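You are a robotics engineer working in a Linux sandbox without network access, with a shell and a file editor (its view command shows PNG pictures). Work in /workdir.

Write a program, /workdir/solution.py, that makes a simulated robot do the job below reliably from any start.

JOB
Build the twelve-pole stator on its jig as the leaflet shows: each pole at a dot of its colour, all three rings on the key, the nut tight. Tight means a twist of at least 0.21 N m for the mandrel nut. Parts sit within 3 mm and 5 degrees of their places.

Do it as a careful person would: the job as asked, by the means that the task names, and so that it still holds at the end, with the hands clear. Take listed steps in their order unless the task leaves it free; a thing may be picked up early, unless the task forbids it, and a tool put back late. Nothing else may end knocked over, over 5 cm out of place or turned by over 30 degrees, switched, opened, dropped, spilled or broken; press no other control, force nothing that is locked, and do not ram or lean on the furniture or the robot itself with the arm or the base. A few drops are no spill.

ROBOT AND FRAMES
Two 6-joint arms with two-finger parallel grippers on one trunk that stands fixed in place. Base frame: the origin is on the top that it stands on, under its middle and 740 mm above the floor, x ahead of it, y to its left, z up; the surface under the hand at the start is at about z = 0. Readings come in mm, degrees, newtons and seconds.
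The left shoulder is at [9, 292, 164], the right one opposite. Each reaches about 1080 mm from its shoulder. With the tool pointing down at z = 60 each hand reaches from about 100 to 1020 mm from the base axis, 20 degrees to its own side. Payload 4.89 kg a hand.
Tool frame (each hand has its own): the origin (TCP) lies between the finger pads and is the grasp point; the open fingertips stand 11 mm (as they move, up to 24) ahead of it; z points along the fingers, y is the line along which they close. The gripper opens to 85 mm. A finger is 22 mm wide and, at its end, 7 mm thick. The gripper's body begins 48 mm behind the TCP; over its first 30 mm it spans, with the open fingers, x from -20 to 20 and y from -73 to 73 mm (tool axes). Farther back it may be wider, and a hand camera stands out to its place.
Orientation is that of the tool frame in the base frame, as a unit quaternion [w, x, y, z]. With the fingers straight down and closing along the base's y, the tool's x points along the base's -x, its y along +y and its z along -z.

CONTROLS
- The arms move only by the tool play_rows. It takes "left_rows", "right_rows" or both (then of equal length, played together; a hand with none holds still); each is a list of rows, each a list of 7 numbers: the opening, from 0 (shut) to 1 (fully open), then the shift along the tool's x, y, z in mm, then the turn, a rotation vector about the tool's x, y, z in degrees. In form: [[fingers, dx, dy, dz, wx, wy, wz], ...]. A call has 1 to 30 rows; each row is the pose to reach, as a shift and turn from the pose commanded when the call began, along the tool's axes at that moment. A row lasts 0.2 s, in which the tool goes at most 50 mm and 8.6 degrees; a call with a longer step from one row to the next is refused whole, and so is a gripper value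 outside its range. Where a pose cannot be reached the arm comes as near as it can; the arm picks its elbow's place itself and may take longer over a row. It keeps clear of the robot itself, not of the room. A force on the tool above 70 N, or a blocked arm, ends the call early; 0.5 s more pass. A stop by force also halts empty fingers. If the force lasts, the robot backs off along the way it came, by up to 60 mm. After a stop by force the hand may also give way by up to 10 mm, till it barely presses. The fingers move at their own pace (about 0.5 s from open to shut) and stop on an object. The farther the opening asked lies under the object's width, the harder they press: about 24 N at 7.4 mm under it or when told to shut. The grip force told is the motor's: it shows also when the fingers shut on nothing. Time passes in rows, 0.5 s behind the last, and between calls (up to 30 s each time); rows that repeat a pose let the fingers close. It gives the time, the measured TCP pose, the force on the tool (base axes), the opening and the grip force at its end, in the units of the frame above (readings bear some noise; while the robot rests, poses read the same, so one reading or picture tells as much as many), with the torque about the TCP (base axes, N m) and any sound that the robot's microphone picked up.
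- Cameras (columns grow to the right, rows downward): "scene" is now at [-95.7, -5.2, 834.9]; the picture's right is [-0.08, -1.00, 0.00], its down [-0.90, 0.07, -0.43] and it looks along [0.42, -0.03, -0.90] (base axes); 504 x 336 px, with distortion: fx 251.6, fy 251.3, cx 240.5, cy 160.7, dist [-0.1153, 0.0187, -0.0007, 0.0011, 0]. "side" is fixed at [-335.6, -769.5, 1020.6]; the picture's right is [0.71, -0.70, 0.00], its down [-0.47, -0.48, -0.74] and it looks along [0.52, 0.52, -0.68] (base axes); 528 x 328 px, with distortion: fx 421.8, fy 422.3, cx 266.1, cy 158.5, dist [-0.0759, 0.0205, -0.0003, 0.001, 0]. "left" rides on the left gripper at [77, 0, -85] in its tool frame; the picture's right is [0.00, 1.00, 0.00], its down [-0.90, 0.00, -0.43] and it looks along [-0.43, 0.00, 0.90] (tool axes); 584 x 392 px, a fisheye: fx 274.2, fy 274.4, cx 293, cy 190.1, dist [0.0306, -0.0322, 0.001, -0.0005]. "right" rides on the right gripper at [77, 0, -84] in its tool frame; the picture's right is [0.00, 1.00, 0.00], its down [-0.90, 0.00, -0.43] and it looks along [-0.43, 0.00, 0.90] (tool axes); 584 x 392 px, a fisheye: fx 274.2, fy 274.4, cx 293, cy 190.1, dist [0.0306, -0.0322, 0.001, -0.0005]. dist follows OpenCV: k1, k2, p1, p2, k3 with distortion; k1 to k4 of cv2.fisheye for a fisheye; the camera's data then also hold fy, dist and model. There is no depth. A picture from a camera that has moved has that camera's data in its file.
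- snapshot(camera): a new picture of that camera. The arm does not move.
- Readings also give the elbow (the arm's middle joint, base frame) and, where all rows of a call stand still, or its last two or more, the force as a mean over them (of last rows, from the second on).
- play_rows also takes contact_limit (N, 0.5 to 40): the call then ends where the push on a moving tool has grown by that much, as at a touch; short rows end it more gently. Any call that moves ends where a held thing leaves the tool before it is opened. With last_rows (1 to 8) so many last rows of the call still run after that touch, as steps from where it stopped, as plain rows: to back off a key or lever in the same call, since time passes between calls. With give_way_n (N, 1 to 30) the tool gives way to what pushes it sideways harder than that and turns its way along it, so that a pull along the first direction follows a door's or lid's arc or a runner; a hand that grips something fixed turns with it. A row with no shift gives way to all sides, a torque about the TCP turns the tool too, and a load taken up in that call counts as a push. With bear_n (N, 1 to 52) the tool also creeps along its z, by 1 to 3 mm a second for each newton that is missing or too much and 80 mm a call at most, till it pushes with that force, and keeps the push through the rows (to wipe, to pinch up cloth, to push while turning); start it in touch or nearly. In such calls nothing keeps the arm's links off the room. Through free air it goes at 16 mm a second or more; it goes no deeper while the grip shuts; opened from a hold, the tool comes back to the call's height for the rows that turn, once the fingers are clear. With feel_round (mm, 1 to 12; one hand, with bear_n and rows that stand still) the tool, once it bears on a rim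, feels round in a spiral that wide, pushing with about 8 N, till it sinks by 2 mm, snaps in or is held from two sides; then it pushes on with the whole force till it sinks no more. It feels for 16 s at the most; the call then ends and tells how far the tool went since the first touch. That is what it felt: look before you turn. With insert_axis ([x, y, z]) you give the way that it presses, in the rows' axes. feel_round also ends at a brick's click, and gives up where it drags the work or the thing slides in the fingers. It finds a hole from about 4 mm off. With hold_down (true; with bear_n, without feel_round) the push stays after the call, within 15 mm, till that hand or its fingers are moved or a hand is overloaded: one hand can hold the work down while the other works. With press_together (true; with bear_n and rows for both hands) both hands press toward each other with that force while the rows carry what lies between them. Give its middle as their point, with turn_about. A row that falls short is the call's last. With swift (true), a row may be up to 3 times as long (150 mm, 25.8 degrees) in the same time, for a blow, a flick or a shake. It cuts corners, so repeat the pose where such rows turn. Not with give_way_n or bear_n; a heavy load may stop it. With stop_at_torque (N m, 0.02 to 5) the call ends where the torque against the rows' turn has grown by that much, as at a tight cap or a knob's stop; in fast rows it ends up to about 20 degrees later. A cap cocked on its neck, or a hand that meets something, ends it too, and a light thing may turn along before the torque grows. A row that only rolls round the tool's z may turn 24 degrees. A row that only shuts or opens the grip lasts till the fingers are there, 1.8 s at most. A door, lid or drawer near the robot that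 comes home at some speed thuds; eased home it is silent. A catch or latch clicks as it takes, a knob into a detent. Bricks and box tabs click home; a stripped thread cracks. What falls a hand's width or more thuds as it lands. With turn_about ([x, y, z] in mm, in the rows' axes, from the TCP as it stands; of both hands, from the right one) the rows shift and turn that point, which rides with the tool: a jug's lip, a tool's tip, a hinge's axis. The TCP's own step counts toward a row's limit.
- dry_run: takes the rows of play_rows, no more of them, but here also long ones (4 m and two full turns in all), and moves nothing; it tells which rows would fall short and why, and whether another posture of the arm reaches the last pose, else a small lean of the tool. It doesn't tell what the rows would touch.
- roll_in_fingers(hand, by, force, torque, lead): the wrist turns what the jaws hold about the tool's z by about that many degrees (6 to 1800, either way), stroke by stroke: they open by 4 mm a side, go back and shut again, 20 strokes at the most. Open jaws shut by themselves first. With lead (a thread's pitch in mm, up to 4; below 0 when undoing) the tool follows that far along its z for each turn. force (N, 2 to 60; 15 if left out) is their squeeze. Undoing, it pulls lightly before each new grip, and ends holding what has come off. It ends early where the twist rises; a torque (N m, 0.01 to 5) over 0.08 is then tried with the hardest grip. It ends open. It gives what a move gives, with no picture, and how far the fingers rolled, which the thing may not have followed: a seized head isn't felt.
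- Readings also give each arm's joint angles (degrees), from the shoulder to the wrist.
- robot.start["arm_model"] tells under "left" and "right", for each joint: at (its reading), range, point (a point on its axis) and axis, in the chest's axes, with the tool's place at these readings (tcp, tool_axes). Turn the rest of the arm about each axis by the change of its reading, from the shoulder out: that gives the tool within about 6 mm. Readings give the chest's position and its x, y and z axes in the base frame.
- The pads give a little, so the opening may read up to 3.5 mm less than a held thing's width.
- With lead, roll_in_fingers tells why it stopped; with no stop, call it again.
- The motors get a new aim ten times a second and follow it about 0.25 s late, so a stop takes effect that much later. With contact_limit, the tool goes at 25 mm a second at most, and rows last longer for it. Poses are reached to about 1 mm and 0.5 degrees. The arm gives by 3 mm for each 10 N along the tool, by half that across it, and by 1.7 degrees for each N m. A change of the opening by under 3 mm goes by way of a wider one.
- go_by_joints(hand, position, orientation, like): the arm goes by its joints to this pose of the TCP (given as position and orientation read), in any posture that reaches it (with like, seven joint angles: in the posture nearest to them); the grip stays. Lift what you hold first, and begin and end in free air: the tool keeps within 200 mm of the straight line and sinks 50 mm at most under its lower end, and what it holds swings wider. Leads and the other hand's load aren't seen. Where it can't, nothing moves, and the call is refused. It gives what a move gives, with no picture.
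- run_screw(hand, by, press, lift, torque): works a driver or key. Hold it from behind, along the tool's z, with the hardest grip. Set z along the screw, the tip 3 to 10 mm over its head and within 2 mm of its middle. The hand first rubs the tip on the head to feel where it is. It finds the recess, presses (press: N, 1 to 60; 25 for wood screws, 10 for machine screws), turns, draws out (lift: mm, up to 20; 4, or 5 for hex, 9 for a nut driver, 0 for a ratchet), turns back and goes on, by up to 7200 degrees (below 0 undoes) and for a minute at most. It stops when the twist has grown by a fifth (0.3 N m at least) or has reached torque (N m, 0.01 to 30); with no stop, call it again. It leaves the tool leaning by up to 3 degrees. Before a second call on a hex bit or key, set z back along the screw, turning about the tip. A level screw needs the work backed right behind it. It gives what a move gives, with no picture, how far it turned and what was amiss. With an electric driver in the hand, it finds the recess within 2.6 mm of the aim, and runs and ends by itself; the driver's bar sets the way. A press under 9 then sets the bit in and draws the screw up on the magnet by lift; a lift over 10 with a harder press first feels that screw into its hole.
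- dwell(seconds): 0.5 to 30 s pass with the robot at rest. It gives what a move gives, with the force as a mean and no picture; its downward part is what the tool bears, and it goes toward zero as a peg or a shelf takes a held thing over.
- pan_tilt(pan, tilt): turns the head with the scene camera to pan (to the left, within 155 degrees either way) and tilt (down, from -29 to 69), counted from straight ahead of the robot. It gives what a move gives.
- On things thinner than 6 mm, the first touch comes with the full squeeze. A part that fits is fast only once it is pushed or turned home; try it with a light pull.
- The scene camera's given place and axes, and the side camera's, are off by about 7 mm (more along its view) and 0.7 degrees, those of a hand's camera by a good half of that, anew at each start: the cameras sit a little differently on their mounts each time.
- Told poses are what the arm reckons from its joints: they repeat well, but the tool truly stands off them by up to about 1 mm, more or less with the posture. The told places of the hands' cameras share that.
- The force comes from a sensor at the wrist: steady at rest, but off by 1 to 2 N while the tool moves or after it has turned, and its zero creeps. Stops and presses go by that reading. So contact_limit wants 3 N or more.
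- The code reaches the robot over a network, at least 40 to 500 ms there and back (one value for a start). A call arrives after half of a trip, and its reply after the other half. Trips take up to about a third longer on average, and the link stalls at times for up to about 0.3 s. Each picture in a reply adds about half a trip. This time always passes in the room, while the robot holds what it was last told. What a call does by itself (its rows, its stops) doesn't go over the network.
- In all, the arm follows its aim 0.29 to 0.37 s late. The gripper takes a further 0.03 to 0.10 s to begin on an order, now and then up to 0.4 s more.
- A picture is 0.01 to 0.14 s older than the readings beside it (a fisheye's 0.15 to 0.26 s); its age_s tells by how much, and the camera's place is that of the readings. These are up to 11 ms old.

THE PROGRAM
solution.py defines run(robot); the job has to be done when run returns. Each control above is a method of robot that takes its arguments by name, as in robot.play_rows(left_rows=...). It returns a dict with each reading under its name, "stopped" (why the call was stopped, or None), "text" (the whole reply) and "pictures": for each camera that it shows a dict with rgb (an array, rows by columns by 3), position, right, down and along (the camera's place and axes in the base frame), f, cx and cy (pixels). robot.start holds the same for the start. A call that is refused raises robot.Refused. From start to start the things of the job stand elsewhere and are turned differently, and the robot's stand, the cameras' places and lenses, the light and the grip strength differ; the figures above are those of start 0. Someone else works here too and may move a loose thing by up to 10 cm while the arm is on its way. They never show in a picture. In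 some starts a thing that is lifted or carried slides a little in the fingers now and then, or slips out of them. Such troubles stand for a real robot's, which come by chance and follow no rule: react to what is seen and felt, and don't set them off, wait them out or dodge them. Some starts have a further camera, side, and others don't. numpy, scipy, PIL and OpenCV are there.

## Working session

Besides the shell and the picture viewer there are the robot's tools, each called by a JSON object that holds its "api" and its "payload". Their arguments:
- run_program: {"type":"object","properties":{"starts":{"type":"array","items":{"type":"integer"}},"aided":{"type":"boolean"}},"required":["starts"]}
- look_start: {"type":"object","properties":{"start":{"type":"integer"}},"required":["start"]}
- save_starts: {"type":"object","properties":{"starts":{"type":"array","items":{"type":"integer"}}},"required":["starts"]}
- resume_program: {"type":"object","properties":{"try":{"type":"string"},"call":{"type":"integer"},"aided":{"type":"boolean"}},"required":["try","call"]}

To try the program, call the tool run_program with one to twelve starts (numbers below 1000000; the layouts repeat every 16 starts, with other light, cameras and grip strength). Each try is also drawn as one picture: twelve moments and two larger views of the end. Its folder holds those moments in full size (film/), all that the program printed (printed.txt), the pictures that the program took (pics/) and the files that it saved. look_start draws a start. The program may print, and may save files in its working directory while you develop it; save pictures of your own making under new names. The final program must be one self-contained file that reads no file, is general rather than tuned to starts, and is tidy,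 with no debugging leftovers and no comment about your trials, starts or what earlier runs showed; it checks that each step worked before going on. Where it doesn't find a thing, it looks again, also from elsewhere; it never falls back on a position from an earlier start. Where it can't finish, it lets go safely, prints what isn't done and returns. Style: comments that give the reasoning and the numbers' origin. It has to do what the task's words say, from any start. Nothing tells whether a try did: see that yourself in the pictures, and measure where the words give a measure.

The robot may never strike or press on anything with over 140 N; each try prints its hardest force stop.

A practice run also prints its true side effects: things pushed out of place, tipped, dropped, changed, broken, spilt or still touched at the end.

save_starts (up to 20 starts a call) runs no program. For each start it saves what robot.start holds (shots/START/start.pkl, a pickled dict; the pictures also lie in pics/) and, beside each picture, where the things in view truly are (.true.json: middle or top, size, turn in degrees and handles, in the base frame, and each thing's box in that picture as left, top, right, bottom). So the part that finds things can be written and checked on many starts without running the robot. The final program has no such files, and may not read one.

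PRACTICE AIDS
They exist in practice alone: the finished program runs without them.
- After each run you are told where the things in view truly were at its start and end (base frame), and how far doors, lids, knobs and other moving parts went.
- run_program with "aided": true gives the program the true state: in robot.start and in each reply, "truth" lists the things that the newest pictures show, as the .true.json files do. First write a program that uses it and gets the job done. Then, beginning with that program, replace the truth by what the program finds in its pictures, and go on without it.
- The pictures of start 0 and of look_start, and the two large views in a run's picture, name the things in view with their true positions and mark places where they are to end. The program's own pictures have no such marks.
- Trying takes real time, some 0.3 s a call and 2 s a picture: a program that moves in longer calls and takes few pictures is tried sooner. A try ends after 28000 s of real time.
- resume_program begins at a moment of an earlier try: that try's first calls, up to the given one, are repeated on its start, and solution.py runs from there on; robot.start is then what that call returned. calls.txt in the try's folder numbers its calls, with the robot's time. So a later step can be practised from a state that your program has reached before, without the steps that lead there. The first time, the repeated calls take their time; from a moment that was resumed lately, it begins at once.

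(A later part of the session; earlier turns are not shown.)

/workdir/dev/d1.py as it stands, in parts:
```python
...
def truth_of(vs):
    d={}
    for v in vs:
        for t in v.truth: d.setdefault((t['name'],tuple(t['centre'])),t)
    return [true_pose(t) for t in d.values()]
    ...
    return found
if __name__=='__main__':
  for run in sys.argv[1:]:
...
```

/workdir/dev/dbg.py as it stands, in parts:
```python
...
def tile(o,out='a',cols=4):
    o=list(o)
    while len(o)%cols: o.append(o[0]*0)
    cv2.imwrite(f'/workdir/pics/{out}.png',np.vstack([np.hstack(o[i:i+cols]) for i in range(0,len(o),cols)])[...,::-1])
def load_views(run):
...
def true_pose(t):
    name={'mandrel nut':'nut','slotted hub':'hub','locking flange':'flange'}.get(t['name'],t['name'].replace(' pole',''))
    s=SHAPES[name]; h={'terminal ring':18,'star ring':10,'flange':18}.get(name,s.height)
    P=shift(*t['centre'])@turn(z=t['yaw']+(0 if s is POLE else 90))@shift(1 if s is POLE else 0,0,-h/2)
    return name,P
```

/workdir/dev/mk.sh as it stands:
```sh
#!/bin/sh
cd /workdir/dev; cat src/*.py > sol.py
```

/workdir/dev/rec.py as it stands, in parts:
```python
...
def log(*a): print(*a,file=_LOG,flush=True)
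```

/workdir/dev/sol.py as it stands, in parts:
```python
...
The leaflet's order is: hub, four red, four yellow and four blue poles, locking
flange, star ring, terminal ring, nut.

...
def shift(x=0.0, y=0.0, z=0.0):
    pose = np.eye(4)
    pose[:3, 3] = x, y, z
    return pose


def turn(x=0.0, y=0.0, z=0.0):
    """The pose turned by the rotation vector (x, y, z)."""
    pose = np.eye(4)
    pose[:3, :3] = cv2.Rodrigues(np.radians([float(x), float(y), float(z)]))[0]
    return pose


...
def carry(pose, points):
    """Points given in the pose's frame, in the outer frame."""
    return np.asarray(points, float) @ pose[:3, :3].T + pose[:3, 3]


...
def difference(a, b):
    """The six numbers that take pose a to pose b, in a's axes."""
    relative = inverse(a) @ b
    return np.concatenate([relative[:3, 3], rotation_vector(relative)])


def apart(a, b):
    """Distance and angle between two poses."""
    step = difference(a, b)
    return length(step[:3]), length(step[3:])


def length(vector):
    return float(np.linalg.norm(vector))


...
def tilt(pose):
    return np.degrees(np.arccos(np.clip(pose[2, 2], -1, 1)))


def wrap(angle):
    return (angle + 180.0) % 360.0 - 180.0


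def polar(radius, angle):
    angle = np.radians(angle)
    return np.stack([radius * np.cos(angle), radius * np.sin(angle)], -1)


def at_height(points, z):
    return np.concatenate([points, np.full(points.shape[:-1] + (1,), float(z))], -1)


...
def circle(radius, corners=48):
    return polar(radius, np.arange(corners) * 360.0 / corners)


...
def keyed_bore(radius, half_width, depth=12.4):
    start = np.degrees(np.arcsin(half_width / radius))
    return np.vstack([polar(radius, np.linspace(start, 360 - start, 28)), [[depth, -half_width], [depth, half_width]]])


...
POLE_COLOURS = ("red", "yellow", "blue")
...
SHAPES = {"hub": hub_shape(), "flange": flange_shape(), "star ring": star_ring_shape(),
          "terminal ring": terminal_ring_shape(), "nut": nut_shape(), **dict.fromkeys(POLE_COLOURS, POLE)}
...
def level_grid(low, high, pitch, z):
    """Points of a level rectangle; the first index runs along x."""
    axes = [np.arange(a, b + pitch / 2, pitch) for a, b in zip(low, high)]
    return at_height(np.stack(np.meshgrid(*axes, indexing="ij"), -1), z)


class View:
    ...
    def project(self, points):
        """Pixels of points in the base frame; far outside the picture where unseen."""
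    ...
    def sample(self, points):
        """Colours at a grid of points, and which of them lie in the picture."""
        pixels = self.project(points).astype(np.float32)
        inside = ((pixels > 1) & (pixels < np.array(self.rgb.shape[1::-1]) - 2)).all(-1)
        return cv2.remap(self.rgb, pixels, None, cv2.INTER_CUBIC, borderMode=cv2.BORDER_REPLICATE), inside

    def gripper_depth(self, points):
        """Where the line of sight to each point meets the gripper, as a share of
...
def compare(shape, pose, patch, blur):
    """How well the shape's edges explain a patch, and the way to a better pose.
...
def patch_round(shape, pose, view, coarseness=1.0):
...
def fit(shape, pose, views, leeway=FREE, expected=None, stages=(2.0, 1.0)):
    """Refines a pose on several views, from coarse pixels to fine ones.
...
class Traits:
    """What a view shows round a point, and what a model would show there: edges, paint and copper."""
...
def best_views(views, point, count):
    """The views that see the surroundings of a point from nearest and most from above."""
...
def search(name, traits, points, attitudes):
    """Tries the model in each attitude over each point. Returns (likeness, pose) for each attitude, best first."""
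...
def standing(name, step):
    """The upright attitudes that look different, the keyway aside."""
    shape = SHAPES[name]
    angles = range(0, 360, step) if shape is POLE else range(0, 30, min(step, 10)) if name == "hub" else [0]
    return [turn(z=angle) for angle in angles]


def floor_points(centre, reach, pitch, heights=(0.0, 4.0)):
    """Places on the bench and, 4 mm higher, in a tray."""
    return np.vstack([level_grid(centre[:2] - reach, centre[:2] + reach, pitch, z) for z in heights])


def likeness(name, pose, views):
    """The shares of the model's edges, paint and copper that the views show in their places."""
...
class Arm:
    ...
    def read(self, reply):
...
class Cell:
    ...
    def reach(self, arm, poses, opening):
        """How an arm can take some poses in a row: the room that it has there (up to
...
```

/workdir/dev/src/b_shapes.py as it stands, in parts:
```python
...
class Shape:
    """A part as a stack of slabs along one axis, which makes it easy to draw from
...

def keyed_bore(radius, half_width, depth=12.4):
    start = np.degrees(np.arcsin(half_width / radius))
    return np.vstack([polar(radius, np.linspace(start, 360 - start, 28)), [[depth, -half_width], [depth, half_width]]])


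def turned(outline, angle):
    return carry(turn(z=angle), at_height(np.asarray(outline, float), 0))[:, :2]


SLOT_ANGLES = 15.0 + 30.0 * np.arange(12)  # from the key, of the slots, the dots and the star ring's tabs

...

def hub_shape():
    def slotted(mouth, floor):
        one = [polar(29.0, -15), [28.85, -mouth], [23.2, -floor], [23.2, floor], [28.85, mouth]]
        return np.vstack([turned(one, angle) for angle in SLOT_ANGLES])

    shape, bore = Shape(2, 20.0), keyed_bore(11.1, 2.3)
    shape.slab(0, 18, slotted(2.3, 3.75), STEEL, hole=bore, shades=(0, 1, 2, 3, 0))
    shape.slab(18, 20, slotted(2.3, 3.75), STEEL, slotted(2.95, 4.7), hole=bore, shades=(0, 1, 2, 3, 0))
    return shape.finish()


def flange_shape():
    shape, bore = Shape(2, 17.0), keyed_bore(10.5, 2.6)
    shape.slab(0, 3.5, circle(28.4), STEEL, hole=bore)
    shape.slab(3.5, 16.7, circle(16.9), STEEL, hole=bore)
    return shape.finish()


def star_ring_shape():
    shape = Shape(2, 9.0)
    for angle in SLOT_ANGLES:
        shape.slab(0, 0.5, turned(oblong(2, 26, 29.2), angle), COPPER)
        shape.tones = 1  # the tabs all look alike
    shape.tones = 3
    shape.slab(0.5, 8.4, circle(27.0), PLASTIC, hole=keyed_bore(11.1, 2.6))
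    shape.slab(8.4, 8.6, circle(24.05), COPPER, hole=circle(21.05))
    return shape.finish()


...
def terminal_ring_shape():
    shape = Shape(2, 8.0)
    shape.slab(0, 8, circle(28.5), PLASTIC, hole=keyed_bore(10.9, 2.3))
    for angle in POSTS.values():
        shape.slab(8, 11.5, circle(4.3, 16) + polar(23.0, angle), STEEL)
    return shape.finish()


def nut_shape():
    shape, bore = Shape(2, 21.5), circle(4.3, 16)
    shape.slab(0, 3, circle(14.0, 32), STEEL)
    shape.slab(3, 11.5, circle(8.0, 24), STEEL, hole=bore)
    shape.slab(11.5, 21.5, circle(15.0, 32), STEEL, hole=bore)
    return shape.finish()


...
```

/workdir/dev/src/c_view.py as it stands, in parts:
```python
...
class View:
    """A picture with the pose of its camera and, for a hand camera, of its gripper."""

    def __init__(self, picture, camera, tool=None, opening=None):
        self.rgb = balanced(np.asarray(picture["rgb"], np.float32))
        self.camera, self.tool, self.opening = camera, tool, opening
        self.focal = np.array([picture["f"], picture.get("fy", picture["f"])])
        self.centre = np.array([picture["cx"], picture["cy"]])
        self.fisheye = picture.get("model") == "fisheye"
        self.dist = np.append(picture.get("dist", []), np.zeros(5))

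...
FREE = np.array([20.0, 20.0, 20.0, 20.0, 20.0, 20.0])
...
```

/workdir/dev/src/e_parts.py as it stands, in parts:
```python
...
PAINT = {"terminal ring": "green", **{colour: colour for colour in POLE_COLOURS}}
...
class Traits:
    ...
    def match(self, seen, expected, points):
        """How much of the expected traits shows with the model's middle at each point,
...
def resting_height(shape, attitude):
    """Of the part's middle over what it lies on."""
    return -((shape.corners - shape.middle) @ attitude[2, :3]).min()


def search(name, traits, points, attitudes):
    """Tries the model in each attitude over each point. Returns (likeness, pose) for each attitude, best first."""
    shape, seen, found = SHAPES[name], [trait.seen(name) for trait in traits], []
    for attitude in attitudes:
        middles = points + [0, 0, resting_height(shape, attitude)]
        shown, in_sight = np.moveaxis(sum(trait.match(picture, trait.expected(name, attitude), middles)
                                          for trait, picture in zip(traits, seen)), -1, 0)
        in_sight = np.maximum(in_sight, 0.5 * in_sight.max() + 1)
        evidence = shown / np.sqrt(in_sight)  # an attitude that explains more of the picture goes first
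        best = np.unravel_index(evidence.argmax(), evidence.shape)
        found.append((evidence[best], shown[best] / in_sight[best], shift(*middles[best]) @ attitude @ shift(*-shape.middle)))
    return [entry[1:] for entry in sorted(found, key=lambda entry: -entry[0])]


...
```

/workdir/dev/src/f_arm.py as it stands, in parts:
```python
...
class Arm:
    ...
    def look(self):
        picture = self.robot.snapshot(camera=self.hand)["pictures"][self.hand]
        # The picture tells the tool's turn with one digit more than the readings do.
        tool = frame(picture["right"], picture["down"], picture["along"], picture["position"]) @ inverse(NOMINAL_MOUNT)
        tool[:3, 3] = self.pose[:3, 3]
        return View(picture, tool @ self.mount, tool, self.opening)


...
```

```bash
cd /workdir/dev; cat > d2.py <<'E'
from d1 import *
NUT={'0':(375,-398),'2':(405,-378),'13':(462,-220),'8':(306,-380),'4':(424,-344)}
LEVEL=np.array([20,20,2.5,1,1,20.])
for run in sys.argv[1:]:
    vs=load_views(run); sv=[v for v in vs if v.tag in('cal','survey')]; T=truth_of(vs[:8])
    T=[t for t in T if t[0] not in POLE_COLOURS]+[('nut',shift(*NUT[run.split('start')[1]]))]+[t for t in T if t[0] in POLE_COLOURS][:1]
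    print('==',run)
    for n,P in T:
        out=[]; c=P[:3,3]+[0,0,10]; bv=best_views(sv,c,4); bv=[v for v in bv if v.hand==bv[0].hand][:3]
        tr=[Traits(v,c,50,1.0) for v in bv]
        for name in list(SHAPES)[:5]:
            l,Q=search(name,tr,floor_points(c,10,1),standing(name,5))[0]
            Q,s=fit(SHAPES[name],Q,bv,LEVEL,stages=(1.0,)); L=likeness(name,Q,bv)
            out.append(f'{name[:3]}{"*" if name==n else " "}{s:.2f} e{L[0]:.2f}'+(f' c{L[1:].max():.2f}' if 'ring' in name else ''))
        print(f'{n[:4]:5}',len(bv),' | '.join(out))
E
export OMP_NUM_THREADS=1; python3 d2.py 007_start0 007_start2 & python3 d2.py 007_start13 007_start8 > /tmp/o2; wait; cat /tmp/o2
```

```text
== 007_start0
hub   3 hub*1.73 e0.54 | fla 0.62 e0.25 | sta 0.59 e0.17 c0.00 | ter 0.41 e0.17 c0.00 | nut 0.43 e0.27
flan  3 hub 0.52 e0.23 | fla*1.71 e0.69 | sta 1.02 e0.44 c0.00 | ter 0.83 e0.41 c0.00 | nut 0.72 e0.53
star  1 hub 0.59 e0.27 | fla 1.15 e0.64 | sta*2.03 e0.80 c0.93 | ter 1.49 e0.66 c0.00 | nut 0.41 e0.49
term  3 hub 0.79 e0.19 | fla 1.45 e0.55 | sta 1.50 e0.56 c0.05 | ter*1.75 e0.61 c0.83 | nut 0.56 e0.39
nut   2 hub 0.46 e0.17 | fla 0.90 e0.32 | sta 0.59 e0.27 c0.00 | ter 0.46 e0.25 c0.00 | nut*2.11 e0.77
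red   3 hub 0.35 e0.09 | fla 0.34 e0.18 | sta 0.28 e0.18 c0.05 | ter 0.30 e0.13 c0.00 | nut 0.37 e0.29
== 007_start2
hub   2 hub*1.82 e0.63 | fla 0.53 e0.28 | sta 0.60 e0.23 c0.00 | ter 0.58 e0.23 c0.00 | nut 0.49 e0.29
flan  3 hub 0.57 e0.24 | fla*1.74 e0.73 | sta 1.09 e0.51 c0.00 | ter 1.29 e0.50 c0.00 | nut 0.67 e0.53
star  2 hub 0.59 e0.29 | fla 0.85 e0.68 | sta*2.21 e0.85 c0.99 | ter 0.76 e0.58 c0.00 | nut 0.61 e0.55
term  3 hub 0.75 e0.18 | fla 1.31 e0.54 | sta 1.17 e0.48 c0.05 | ter*1.34 e0.59 c0.75 | nut 0.50 e0.27
nut   2 hub 0.44 e0.19 | fla 0.92 e0.32 | sta 0.51 e0.29 c0.00 | ter 0.42 e0.27 c0.00 | nut*2.12 e0.78
red   1 hub 0.34 e0.11 | fla 0.32 e0.29 | sta 0.43 e0.30 c0.00 | ter 0.34 e0.22 c0.00 | nut 0.40 e0.43
== 007_start13
hub   1 hub*2.96 e0.91 | fla 0.49 e0.32 | sta 1.11 e0.30 c0.00 | ter 0.46 e0.31 c0.00 | nut 0.62 e0.43
flan  2 hub 0.69 e0.29 | fla*2.14 e0.81 | sta 0.90 e0.46 c0.00 | ter 1.02 e0.45 c0.00 | nut 1.24 e0.60
star  1 hub 0.48 e0.34 | fla 0.67 e0.63 | sta*1.84 e0.77 c0.85 | ter 0.44 e0.46 c0.00 | nut 0.60 e0.68
term  3 hub 0.72 e0.19 | fla 1.04 e0.46 | sta 0.97 e0.41 c0.04 | ter*1.26 e0.55 c0.75 | nut 0.47 e0.22
nut   3 hub 0.38 e0.15 | fla 0.87 e0.27 | sta 0.48 e0.26 c0.00 | ter 0.31 e0.18 c0.00 | nut*2.03 e0.76
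red   2 hub 0.27 e0.04 | fla 0.19 e0.05 | sta 0.16 e0.08 c0.06 | ter 0.18 e0.02 c0.00 | nut 0.35 e0.15
== 007_start8
hub   1 hub*1.86 e0.62 | fla 0.49 e0.23 | sta 0.74 e0.23 c0.00 | ter 0.41 e0.22 c0.00 | nut 0.33 e0.27
flan  3 hub 0.60 e0.24 | fla*1.25 e0.61 | sta 0.65 e0.42 c0.00 | ter 0.50 e0.37 c0.00 | nut 0.65 e0.48
star  3 hub 0.57 e0.24 | fla 1.17 e0.69 | sta*1.99 e0.83 c0.96 | ter 1.21 e0.59 c0.00 | nut 0.67 e0.52
term  3 hub 0.81 e0.18 | fla 1.29 e0.56 | sta 1.26 e0.53 c0.05 | ter*1.52 e0.60 c0.81 | nut 0.42 e0.27
nut   3 hub 0.49 e0.13 | fla 0.96 e0.32 | sta 0.51 e0.29 c0.00 | ter 0.46 e0.24 c0.00 | nut*2.25 e0.80
red   3 hub 0.26 e0.07 | fla 0.31 e0.18 | sta 0.29 e0.16 c0.04 | ter 0.33 e0.14 c0.00 | nut 0.35 e0.24
```

```bash
cd /workdir/dev; cat > d3.py <<'E'
from d1 import *
LEVEL=np.array([20,20,2.5,1,1,20.])
def pairs(run):
    vs=load_views(run)
    for i,v in enumerate(vs):
        if v.tag!='close': continue
        g=[v]+[w for w in vs[i+1:i+2] if w.tag=='hover']
        t=min(v.truth,key=lambda t:length(v.project(np.array(t['centre']))-(v.centre-[0,48])))
        if length(v.project(np.array(t['centre']))-(v.centre-[0,48]))>25: continue
        if not any(u['centre']==t['centre'] for u in g[-1].truth): g=g[:1]
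        yield (*true_pose(t),g,t)
def notch(name,pose,views):
    R,z={'hub':(11.1,20),'flange':(10.5,16.7),'star ring':(11.1,8.4),'terminal ring':(10.9,8)}[name]
    ang=np.arange(360.); pts=carry(pose,np.stack([at_height(polar(R+d,ang),z) for d in (0.3,0.7,1.1)]))
    out=[]
    for v in views:
        rgb,ins=v.sample(pts); ok=(ins&(v.gripper_depth(pts)>1)).all(0)
        c=ndimage.uniform_filter1d(np.log(rgb.mean(0).clip(0)+15),13,axis=0,mode='wrap')
        a,b=np.roll(c,22,0)-c,np.roll(c,-22,0)-c
        out.append((np.abs(a+b)*np.where(a+b>0,1,.4)-0.5*np.abs(a-b)).mean(1)*ndimage.minimum_filter1d(ok,60,mode='wrap'))
    return np.array(out)
if __name__=='__main__':
  for run in sys.argv[1:]:
    for n,P,g,t in pairs(run):
        if n in POLE_COLOURS: continue
        s=SHAPES[n]; Q,sc=fit(s,P,g,LEVEL)
        ps=[patch_round(s,Q,v) for v in g]; angs=np.arange(0,360,30 if n=='hub' else 15)
        G=np.array([sum(compare(s,Q@turn(z=a),p,1.0)[0].sum() for p in ps) for a in angs]); G-=np.median(G)
        N=notch(n,Q,g).sum(0); k=N.argmax()
        print(run[9:],n[:4],len(g),difference(P,Q),round(sc,2),'gain %.1f vs %.1f'%(G[0],G[np.abs(wrap(angs))>20].max()),'notch',wrap(k),'%.2f vs %.2f'%(N[k],np.roll(N,-k)[25:-25].max()))
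E
export OMP_NUM_THREADS=1; python3 d3.py 007_start0 007_start2 007_start4 007_start10 & python3 d3.py 007_start13 007_start8 007_start11 > /tmp/o2; wait; cat /tmp/o2
```

```text
0 hub 2 [ 0.05  0.38 -0.19  0.35 -0.13 -0.44] 1.62 gain 9.4 vs 1.4 notch -1.0 2.00 vs 0.14
0 flan 2 [ 0.72  0.26 -0.72 -0.06 -0.68  0.77] 1.48 gain 9.6 vs 2.4 notch 0.0 2.09 vs 0.10
0 star 2 [-0.15  0.04  0.07 -0.16  0.6   0.17] 2.05 gain 24.7 vs 19.2 notch 0.0 0.95 vs 0.09
0 term 2 [-0.1  -0.47 -0.11  0.55  0.1  -0.11] 1.39 gain 49.2 vs 13.4 notch 5.0 0.74 vs 0.11
2 hub 2 [-0.88  0.89 -0.12  0.34 -0.16  0.01] 1.98 gain 15.8 vs 3.0 notch 2.0 2.93 vs 0.12
2 flan 2 [-1.08 -1.03 -0.66  0.17 -0.21 -0.44] 1.68 gain 17.5 vs 3.0 notch -2.0 2.91 vs 0.09
2 star 2 [-0.61  0.61 -0.32  0.11  0.05  0.57] 2.3 gain 25.3 vs 20.5 notch 5.0 0.52 vs 0.33
2 term 2 [-0.16  0.09  0.93  0.35 -1.24  0.49] 1.61 gain 69.6 vs 12.5 notch -1.0 0.49 vs 0.13
4 flan 2 [ 0.58  0.5  -0.29 -0.13 -0.47 -1.18] 1.6 gain 10.8 vs 4.5 notch -1.0 1.40 vs 0.03
4 hub 2 [-0.55 -0.06  0.55  0.08 -0.08 -0.33] 1.55 gain 3.9 vs 2.1 notch -2.0 0.42 vs 0.06
4 star 2 [-0.34 -0.17  0.43 -0.22  0.84 -0.12] 2.16 gain 34.9 vs 27.6 notch -1.0 1.27 vs 0.05
4 term 2 [ 0.24 -0.13  0.15  0.28 -0.01  0.52] 1.57 gain 64.2 vs 10.6 notch -3.0 0.54 vs 0.10
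10 hub 1 [-0.63 -0.17  0.43 -0.09  0.81 -0.7 ] 2.43 gain 9.4 vs 2.6 notch 3.0 0.71 vs 0.02
10 flan 2 [-0.14  0.05 -0.83  0.49 -0.08  6.34] 1.88 gain 10.2 vs 5.2 notch -5.0 2.29 vs 0.07
10 star 2 [ 0.19 -0.02 -0.77  0.17 -0.24 -0.09] 1.87 gain 27.2 vs 25.0 notch -4.0 0.66 vs 0.14
10 term 2 [-0.12  0.4  -0.28 -0.32  0.18 -0.22] 1.39 gain 50.6 vs 10.9 notch -1.0 1.25 vs 0.11
13 flan 1 [-0.13 -0.2  -1.37 -0.28  0.34  0.94] 0.97 gain 8.3 vs 2.4 notch -2.0 1.79 vs 0.84
13 star 2 [-0.2   0.21 -0.08 -0.35  0.73 -0.06] 1.64 gain 17.3 vs 16.1 notch -1.0 0.69 vs 0.18
13 term 2 [-0.43 -0.8   0.19 -0.24 -0.35  0.14] 1.2 gain 51.1 vs 9.9 notch 2.0 0.73 vs 0.12
8 hub 1 [-0.74 -0.01 -0.23 -0.27  0.14 -0.26] 2.01 gain 9.1 vs 2.8 notch 3.0 1.40 vs 0.22
8 flan 2 [-0.09  0.97 -1.05  0.85  0.5  -1.9 ] 1.36 gain 13.1 vs 2.9 notch 3.0 4.81 vs 0.18
8 star 2 [ 0.11 -0.73  0.2   0.07  0.76 -0.24] 1.92 gain 26.8 vs 21.0 notch -2.0 0.76 vs 0.05
8 term 2 [-0.28 -0.11  0.1  -0.25 -0.45 -0.53] 1.42 gain 41.4 vs 9.5 notch -4.0 0.64 vs 0.10
11 hub 2 [ 0.62  0.1   0.35 -0.13  0.12 -0.15] 1.5 gain 11.7 vs 1.7 notch -1.0 1.80 vs 0.10
11 flan 2 [ 0.77  0.49 -0.53  0.37 -0.07 -2.31] 1.56 gain 13.7 vs 2.1 notch 2.0 3.82 vs 0.18
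11 star 2 [-0.31 -0.68 -0.07  0.09  0.22  0.21] 1.97 gain 19.2 vs 18.9 notch 10.0 0.22 vs 0.20
11 term 2 [-0.11 -0.04  1.02  0.03 -0.21 -0.2 ] 1.13 gain 42.1 vs 13.3 notch 3.0 0.49 vs 0.26
```

```bash
cd /workdir/dev; cat > d4.py <<'E'
from d3 import *
o={}
for run in ('007_start10','007_start11','007_start2'):
    for n,P,g,t in pairs(run):
        if n not in('flange','star ring','terminal ring'): continue
        s=SHAPES[n]; Q,sc=fit(s,P,g,[20,20,2.5,.1,.1,.1])
        z={'hub':20,'flange':16.7,'star ring':8.4,'terminal ring':8}[n]
        for v in g:
            rgb=v.sample(carry(Q,level_grid((-19,-19),(19,19),38/239,z)))[0]; lo,hi=np.percentile(rgb,[1,99.5]); im=((rgb-lo)/(hi-lo)*255).clip(0,255).astype(np.uint8)
            b={'flange':keyed_bore(10.5,2.6),'star ring':keyed_bore(11.1,2.6),'terminal ring':keyed_bore(10.9,2.3)}[n]
            for p in b: cv2.circle(im,tuple(np.round((p[::-1]+19)*239/38).astype(int)),1,(255,0,0),-1)
            o.setdefault(n,[]).append(im)
tile(sum(o.values(),[]),'a',6)
E
python3 d4.py
```

```text
(no output)
```

View /workdir/pics/a.png

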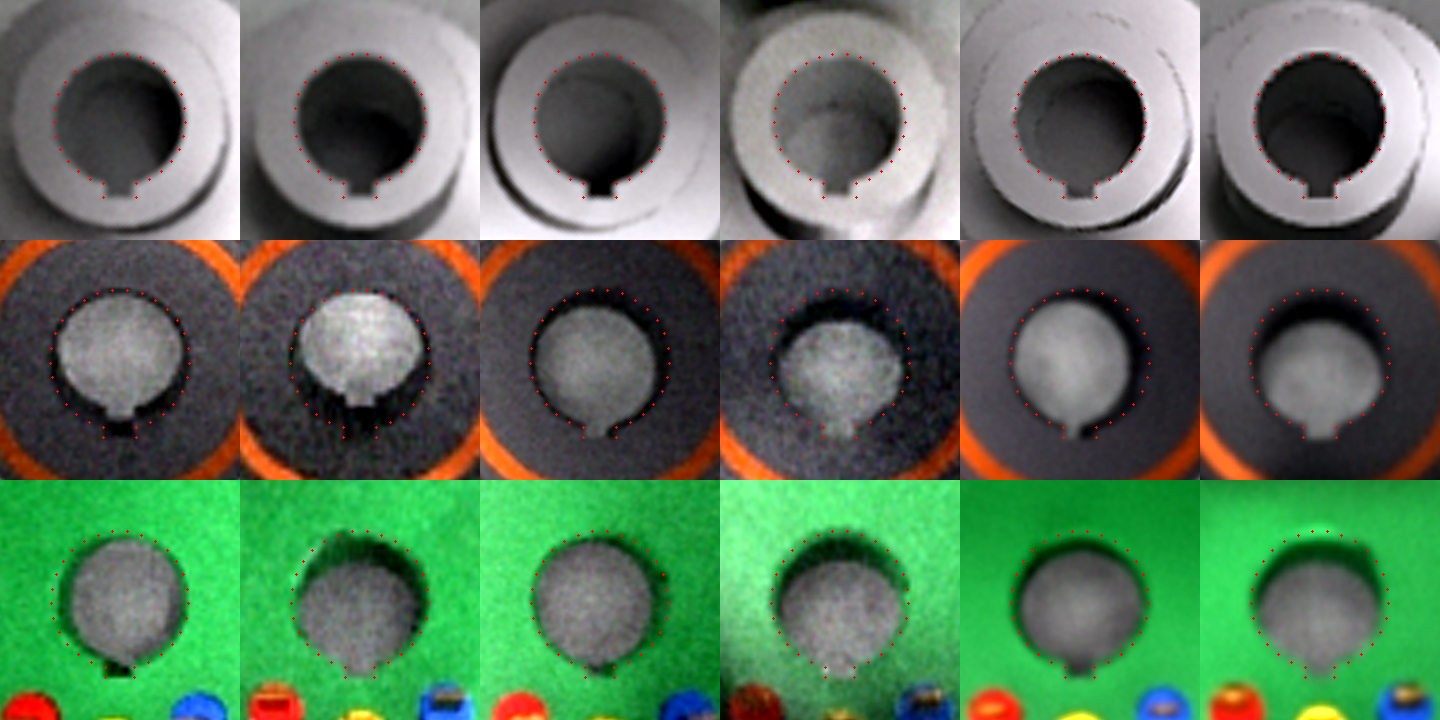

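```bash
cd /workdir/dev; python3 - <<'E'
p='src/b_shapes.py'; s=open(p).read()
a=s.index("def keyed_bore"); b=s.index("def turned")
s=s[:a]+s[b:]
s=s.replace("SLOT_ANGLES = 15.0","KEYED_BORE = np.vstack([polar(10.35, np.linspace(13, 347, 28)), [[12.3, -2.3], [12.3, 2.3]]])\nSLOT_ANGLES = 15.0")
s=s.replace("shape, bore = Shape(2, 20.0), keyed_bore(11.1, 2.3)","shape = Shape(2, 20.0)").replace("shape, bore = Shape(2, 17.0), keyed_bore(10.5, 2.6)","shape = Shape(2, 17.0)")
a=s.index("def hub_shape"); b=s.index("def nut_shape")
s=s[:a]+s[a:b].replace("hole=bore","hole=KEYED_BORE").replace("keyed_bore(11.1, 2.6)","KEYED_BORE").replace("keyed_bore(10.9, 2.3)","KEYED_BORE")+s[b:]
open(p,'w').write(s)
E
sh mk.sh; cat > d5.py <<'E'
from d3 import *
def keyway_signs(shape,pose,view):
    pose=fit(shape,pose,[view],(2,2,.01,.01,.01,.01),stages=(1.0,))[0]
    points=carry(pose,np.stack([at_height(polar(r,np.arange(360.)),shape.height-.3) for r in (11.2,11.7,13.8,14.3)]))
    rgb,inside=view.sample(points)
    shade=ndimage.gaussian_filter1d(np.log(rgb.clip(0)+15),2,axis=1,mode='wrap')
    odd=ndimage.uniform_filter1d(np.linalg.norm(shade[:2].mean(0)-shade[2:].mean(0),axis=1),23,mode='wrap')
    clear=ndimage.minimum_filter1d((inside&(view.gripper_depth(points)>1)).all(0),70,mode='wrap')
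    return (odd-np.maximum(np.roll(odd,23),np.roll(odd,-23))*.5-(np.roll(odd,23)+np.roll(odd,-23))*.25)*clear
if __name__=='__main__':
  for run in sys.argv[1:]:
    out=[]
    for n,P,g,t in pairs(run):
        if n in POLE_COLOURS: continue
        s=SHAPES[n]; Q,sc=fit(s,P@turn(z=0 if n[0]=='t' else 90),g,LEVEL); Q=Q@turn(z=0 if n[0]=='t' else -90)
        N=sum(keyway_signs(s,Q,v) for v in g); k=N.argmax()
        out.append(f'{n[:4]} {sc:.2f} fit {difference(P,Q)[5]:4.1f} notch {wrap(k+difference(P,Q)[5]):4.1f} {N[k]:.2f}/{np.roll(N,-k)[25:-25].max():.2f}')
    print(' | '.join(sorted(out)))
E
export OMP_NUM_THREADS=1; python3 d5.py 007_start0 007_start2 007_start4 007_start10 & python3 d5.py 007_start13 007_start8 007_start11 005 > /tmp/o2; wait; cat /tmp/o2
```

```text
flan 1.44 fit  0.2 notch  1.2 1.36/0.04 | hub 1.55 fit -0.5 notch -0.5 1.65/0.27 | star 2.03 fit  0.2 notch -0.8 0.63/0.13 | term 1.38 fit -0.2 notch  0.8 0.79/0.10
flan 1.61 fit  6.1 notch  0.1 2.07/0.08 | hub 1.80 fit  0.1 notch  1.1 2.23/0.17 | star 2.29 fit  0.6 notch  1.6 0.77/0.04 | term 1.63 fit  0.5 notch  0.5 0.49/0.17
flan 1.55 fit -11.8 notch -0.8 0.81/0.03 | hub 1.50 fit -0.4 notch  1.6 0.31/0.09 | star 2.18 fit -0.1 notch -0.1 1.03/0.05 | term 1.52 fit  0.5 notch -0.5 0.61/0.14
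flan 1.78 fit 22.4 notch  0.4 1.69/0.05 | hub 2.14 fit -0.6 notch -2.6 0.41/0.15 | star 1.97 fit -0.1 notch -0.1 0.54/0.11 | term 1.39 fit -0.2 notch -1.2 1.08/0.08
flan 0.90 fit  1.7 notch  0.7 1.30/0.96 | star 1.67 fit -0.0 notch -0.0 0.44/0.14 | term 1.20 fit  0.2 notch  1.2 0.70/0.12
flan 1.23 fit -29.6 notch  0.4 3.36/0.02 | hub 1.74 fit -0.3 notch -0.3 1.23/0.45 | star 1.96 fit -0.2 notch -0.2 0.52/0.12 | term 1.38 fit -0.5 notch -1.5 0.50/0.07
flan 1.47 fit -20.1 notch -0.1 2.50/0.05 | hub 1.39 fit -0.2 notch -0.2 1.71/0.21 | star 1.96 fit  0.2 notch  1.2 0.28/0.08 | term 1.10 fit -0.6 notch -0.6 0.74/0.08
flan 0.96 fit -28.1 notch -0.1 0.44/0.05 | hub 1.80 fit  0.6 notch  1.6 1.72/0.20 | star 2.35 fit -0.1 notch  7.9 0.23/0.06 | term 1.47 fit  0.3 notch  0.3 0.35/0.07
```

```bash
cd /workdir/dev; python3 - <<'E'
p='src/e_parts.py'; s=open(p).read()
a=s.index("def search(")
s=s[:a]+'''def floor_points(centre, reach, pitch, heights):
    return np.vstack([level_grid(centre[:2] - reach, centre[:2] + reach, pitch, z) for z in heights])


def search(name, traits, points, attitudes):
    """Rests the model on each point in each attitude. Returns each attitude's best pose, best first."""
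    shape, seen, found = SHAPES[name], [trait.seen(name) for trait in traits], []
    for attitude in attitudes:
        middles = points + [0, 0, resting_height(shape, attitude)]
        shown, in_sight = np.moveaxis(sum(trait.match(picture, trait.expected(name, attitude), middles)
                                          for trait, picture in zip(traits, seen)), -1, 0)
        evidence = shown / np.sqrt(np.maximum(in_sight, 0.5 * in_sight.max() + 1))
        best = np.unravel_index(evidence.argmax(), evidence.shape)
        found.append((evidence[best], shift(*middles[best]) @ attitude @ shift(*-shape.middle)))
    return [pose for _, pose in sorted(found, key=lambda entry: -entry[0])]


def attitude_of(pose):
    return shift(*-pose[:3, 3]) @ pose


def standing(name):
    """The upright attitudes that look different, the keyway aside."""
    angles = {"hub": range(0, 30, 5), "star ring": range(0, 30, 5), "flange": [0], "nut": [0]}
    return [turn(z=angle) for angle in angles.get(name, range(0, 360, 10))]


def fallen(name):
    """All other attitudes: 30 degrees apart for a pole, on edge or upside down for a round part."""
    if name in POLE_COLOURS:
        leans = [turn(y=lean) @ turn(z=roll) for lean in range(30, 181, 30)
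                 for roll in np.arange(0, 360, 360 / max(1, 4 * round(3 * np.sin(np.radians(lean)))))]
    else:
        leans = [turn(y=lean) for lean in (15, 90, 165)]
    upside_down = [] if name in POLE_COLOURS else [attitude @ turn(y=180) for attitude in standing(name)]
    return [turn(z=angle) @ lean for lean in leans for angle in range(0, 360, 30)] + upside_down


def likeness(name, pose, views):
    """The shares of the model's edges and of its telling colour that the views show in their places."""
    shape, shown, in_sight = SHAPES[name], np.zeros(4), np.zeros(4)
    for view in views:
        traits = Traits(view, carry(pose, shape.middle), shape.radius, 0.7)
        expected = traits.expected(name, pose)
        shown += (expected * traits.seen(name)).sum((0, 1))
        in_sight += (expected ** 2 * traits.usable[..., None]).sum((0, 1))
    edges, paint, copper = np.add.reduceat(shown, [0, 2, 3]) / (np.add.reduceat(in_sight, [0, 2, 3]) + 5)
    return edges, paint if name in PAINT else copper if name == "star ring" else 1.0


class Part:
    """A part as fitted to some views, from a first guess at its pose."""

    def __init__(self, name, guess, views, leeway=(20, 20, 3, 5, 5, 20), stages=(2.0, 1.0)):
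        self.name, self.shape = name, SHAPES[name]
        if name in ("flange", "nut"):  # their outlines don't tell their turn
            leeway = (*leeway[:5], 0.01)
        self.pose, self.score = fit(self.shape, guess, views, leeway, stages=stages)
        self.edges, self.colour = likeness(name, self.pose, views)
        # True fits score above 0.9, and show half of their edges and of their colour.
        self.convincing = self.score > 0.6 and self.edges > 0.35 and self.colour > 0.35
        self.merit = self.score * self.edges * min(self.colour, 0.8)

    @property
    def middle(self):
        return carry(self.pose, self.shape.middle)


def locate(name, point, reach, views, may_have_fallen=False):
    """The best fit of a part within some reach of a point."""
    shape = SHAPES[name]
    traits = [Traits(view, np.append(point[:2], shape.height / 2), 1.3 * reach + shape.radius + 8, 1.0) for view in views]
    guesses = search(name, traits, floor_points(point, reach, 1.0, (0, 4)), standing(name))  # a tray is 4 mm thick
    others = [guess for guess in guesses if apart(guess, guesses[0])[1] > 40]
    parts = [Part(name, guess, views) for guess in guesses[:1] + others[:1]]
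    if may_have_fallen:
        heights = (0, 4, 8, 12)
        for guess in search(name, traits, floor_points(point, reach, 1.5, heights), fallen(name))[:4]:
            for step in (12, 5):
                nearby = [attitude_of(guess) @ turn(*angles) for angles in itertools.product((0, -step, step), repeat=3)]
                guess = search(name, traits, floor_points(carry(guess, shape.middle), 6, 1.0, heights), nearby)[0]
            parts.append(Part(name, guess, views, FREE))
            parts[-1].merit *= 0.9  # in doubt, it stands
    return max(parts, key=lambda part: part.merit)


def find_keyway(part, views):
    """Turns a ring's pose so that its x axis points to the keyway: the stretch just outside
    the bore that doesn't look like the face beside it. Returns whether that is beyond doubt."""
    width, signs = 23, np.zeros(360)  # in degrees
    rings = np.stack([at_height(circle(radius, 360), part.shape.height - 0.3) for radius in (11.2, 11.7, 13.8, 14.3)])
    for view in views:
        centred, _ = fit(part.shape, part.pose, [view], (2, 2, 0.01, 0.01, 0.01, 0.01), stages=(1.0,))
        points = carry(centred, rings)
        rgb, inside = view.sample(points)
        shade = ndimage.gaussian_filter1d(np.log(rgb.clip(0) + 15), 2, axis=1, mode="wrap")
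        odd = ndimage.uniform_filter1d(np.linalg.norm(shade[:2].mean(0) - shade[2:].mean(0), axis=1), width, mode="wrap")
        sides = np.array([np.roll(odd, width), np.roll(odd, -width)])
        clear = ndimage.minimum_filter1d((inside & (view.gripper_depth(points) > 1)).all(0), 3 * width, mode="wrap")
        signs += clear * (odd - (sides.max(0) + sides.mean(0)) / 2)
    angle = int(signs.argmax())
    # Teeth, tabs and posts tell the turn more finely, if only up to their own spacing.
    spacing = {"flange": 1, "terminal ring": 360}.get(part.name, 30)
    part.pose = part.pose @ turn(z=spacing * round(angle / spacing))
    return part.name == "terminal ring" or signs[angle] > 2.2 * max(np.roll(signs, -angle)[25:-25].max(), 0.08)


def spot(views, low, high):
    """Points in a rectangle of the bench where a part may be: (paint or None, point), the likeliest first."""
    tile, pitch, spots = 96.0, 1.6, []
    disc = (np.hypot(*np.mgrid[-8:9, -8:9]) < 8).astype(np.float32)  # about a pole's width
    for centre in level_grid(np.add(low, tile / 2), high, tile, 15).reshape(-1, 3):
        traits = [Traits(view, centre, 110, pitch) for view in best_views(views, centre, 3)]
        points = level_grid(centre[:2] - tile / 2 - 4, centre[:2] + tile / 2 + 4, pitch, 0)
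        # The flange's model answers to all three rings. The bars are half of what true parts reach.
        for name, bar in {"red": 0.12, "yellow": 0.12, "blue": 0.12, "flange": 0.3, "nut": 0.38, "hub": 0.17}.items():
            if name in POLE_COLOURS:
                trials = [[(trait.colours[name] * trait.usable, disc) for trait in traits]]
            else:
                trials = [[(trait.seen(name), trait.expected(name, attitude)) for trait in traits]
                          for attitude in standing(name)[::2]]
            share = np.zeros(points.shape[:2])
            for trial in trials if traits else ():
                sums = sum(cv2.dilate(trait.match(*pair, points + SHAPES[name].middle + [0, 0, 2]), None)
                           for trait, pair in zip(traits, trial))
                share = np.maximum(share, sums[..., 0] / np.maximum(sums[..., 1], 0.4 * sums[..., 1].max() + 1))
            share = cv2.GaussianBlur(share, (0, 0), 0.8)
            peaks = ((share > bar) & (share == ndimage.maximum_filter(share, 25)))[1:-1, 1:-1]
            spots += [(value / bar, PAINT.get(name), point)
                      for value, point in zip(share[1:-1, 1:-1][peaks], points[1:-1, 1:-1][peaks])]
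    return [entry[1:] for entry in sorted(spots, key=lambda entry: -entry[0])]


def find_parts(views, low, high, is_free):
    """The parts that the views show in a rectangle of the bench, where is_free(point) allows one."""
    parts = []
    for paint, point in spot(views, low, high):
        if not is_free(point) or any(length((part.middle - point)[:2]) < part.shape.radius for part in parts):
            continue
        near = best_views(views, point, 5)
        near = [view for view in near if view.hand == near[0].hand][:3]  # the two arms disagree by a millimetre or two
        if near:
            names = [paint] if paint else [name for name in SHAPES if name not in POLE_COLOURS]
            fits = [locate(name, point, 14, near) for name in names]
            if max(part.merit for part in fits) < 0.45:
                fits += [locate(paint, point, 14, near[:2], may_have_fallen=True)] if paint else []
            fits = [part for part in fits if part.convincing]
            # The steel parts' models fit the coloured rings nearly as well as their own do.
            parts += sorted(fits, key=lambda part: ("ring" not in part.name, -part.merit))[:1]
    return parts


'''
open(p,'w').write(s)
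p='src/c_view.py'; s=open(p).read()
s=s.replace("camera, tool=None, opening=None):","camera, hand=None, tool=None, opening=None):").replace("self.camera, self.tool, self.opening = camera, tool, opening","self.camera, self.hand, self.tool, self.opening = camera, hand, tool, opening")
open(p,'w').write(s)
p='src/f_arm.py'; s=open(p).read()
s=s.replace("View(picture, tool @ self.mount, tool, self.opening)","View(picture, tool @ self.mount, self.hand, tool, self.opening)")
open(p,'w').write(s)
E
sh mk.sh; cat > d6.py <<'E'
from d1 import *
for run in sys.argv[1:]:
    vs=load_views(run); T=truth_of(vs); t=time.time(); jig=vs[0].jig
    free=lambda p: length((p-jig[:3,3])[:2])>72 and min(length(p[:2]-[60,420]),length(p[:2]-[60,-420]))>80 and length(p[:2])>45
    parts=find_parts([v for v in vs if v.tag in('cal','survey')],(-55,-500),(640,480),free); print('==',run,round(time.time()-t,1),len(parts))
    good=[]
    for p in parts:
        n,Q=min(T,key=lambda x:length(x[1][:2,3]-p.pose[:2,3])); d=difference(Q,p.pose)
        if n==p.name and length(d[:3])<4 and (abs(d[5])<5 or n not in POLE_COLOURS): good.append((p.score,p.edges,p.colour,p.merit))
        else: print('  ',p.name,p.middle,round(tilt(p.pose)),'%.2f %.2f %.2f m%.2f'%(p.score,p.edges,p.colour,p.merit),*((n,d) if length(d[:3])<40 else ()))
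    print('   good',len(good),np.min(good,0),np.median(good,0))
E
export OMP_NUM_THREADS=1; python3 d6.py 007_start0 007_start2 007_start4 007_start10 & python3 d6.py 007_start13 007_start8 007_start11 005 > /tmp/o2; wait; cat /tmp/o2
```

```text
== 007_start0 73.0 18
   yellow [283.49  92.88  19.98] 57 2.06 0.75 0.99 m1.12 yellow [-17.61  -0.31   8.42   0.31  56.59   0.06]
   blue [ 257.05 -309.29   20.75] 2 1.65 0.51 0.68 m0.57 blue [-2.68  0.44 -4.23 -0.66  2.25  0.54]
   red [ 132.15 -134.62   17.39] 179 1.27 0.50 0.72 m0.42 red [  -0.2     0.59   38.39 -179.71    1.71   -1.32]
   nut [ 376.06 -398.91    9.53] 6 2.28 0.77 1.00 m1.40
   star ring [717.95 -47.73   1.25] 6 1.44 0.67 0.51 m0.50
   good 13 [1.55 0.52 0.63 0.59] [1.78 0.59 0.9  0.82]
== 007_start2 83.7 19
   nut [ 405.73 -378.56    9.09] 4 2.33 0.79 1.00 m1.46
   nut [ 632.21 -145.48   21.02] 8 0.66 0.38 1.00 m0.20
   nut [ 713.64 -223.72   10.09] 7 1.31 0.65 1.00 m0.68
   good 16 [1.05 0.47 0.51 0.4 ] [1.61 0.6  0.83 0.69]
== 007_start4 76.8 17
   nut [ 424.34 -343.54   10.28] 9 1.89 0.75 1.00 m1.13
   good 16 [1.53 0.45 0.62 0.52] [1.85 0.63 0.9  0.94]
== 007_start10 75.5 18
   blue [ -36.61 -479.76   63.7 ] 84 0.64 0.36 0.66 m0.14
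   nut [ 509.57 -392.46    9.2 ] 3 1.81 0.77 1.00 m1.12
   star ring [714.2   66.25   1.6 ] 5 1.56 0.68 0.51 m0.54
   good 15 [1.17 0.4  0.65 0.36] [1.65 0.61 0.91 0.77]
== 007_start13 82.9 16
   nut [ 463.47 -220.23    8.94] 9 1.83 0.72 1.00 m1.06
   good 15 [1.36 0.42 0.58 0.46] [1.73 0.62 0.89 0.87]
== 007_start8 91.2 16
   nut [ 305.67 -380.61    9.11] 3 2.37 0.80 1.00 m1.51
   good 15 [1.22 0.45 0.61 0.52] [1.63 0.59 0.91 0.74]
== 007_start11 92.1 17
   nut [ 385.03 -441.69    9.68] 6 2.08 0.73 1.00 m1.22
   good 16 [1.47 0.45 0.48 0.43] [1.77 0.61 0.87 0.9 ]
== 005 59.9 17
   nut [ 426.96 -369.19   10.  ] 4 2.35 0.78 1.00 m1.46
   good 16 [1.37 0.44 0.62 0.5 ] [1.8  0.62 0.92 0.87]
```

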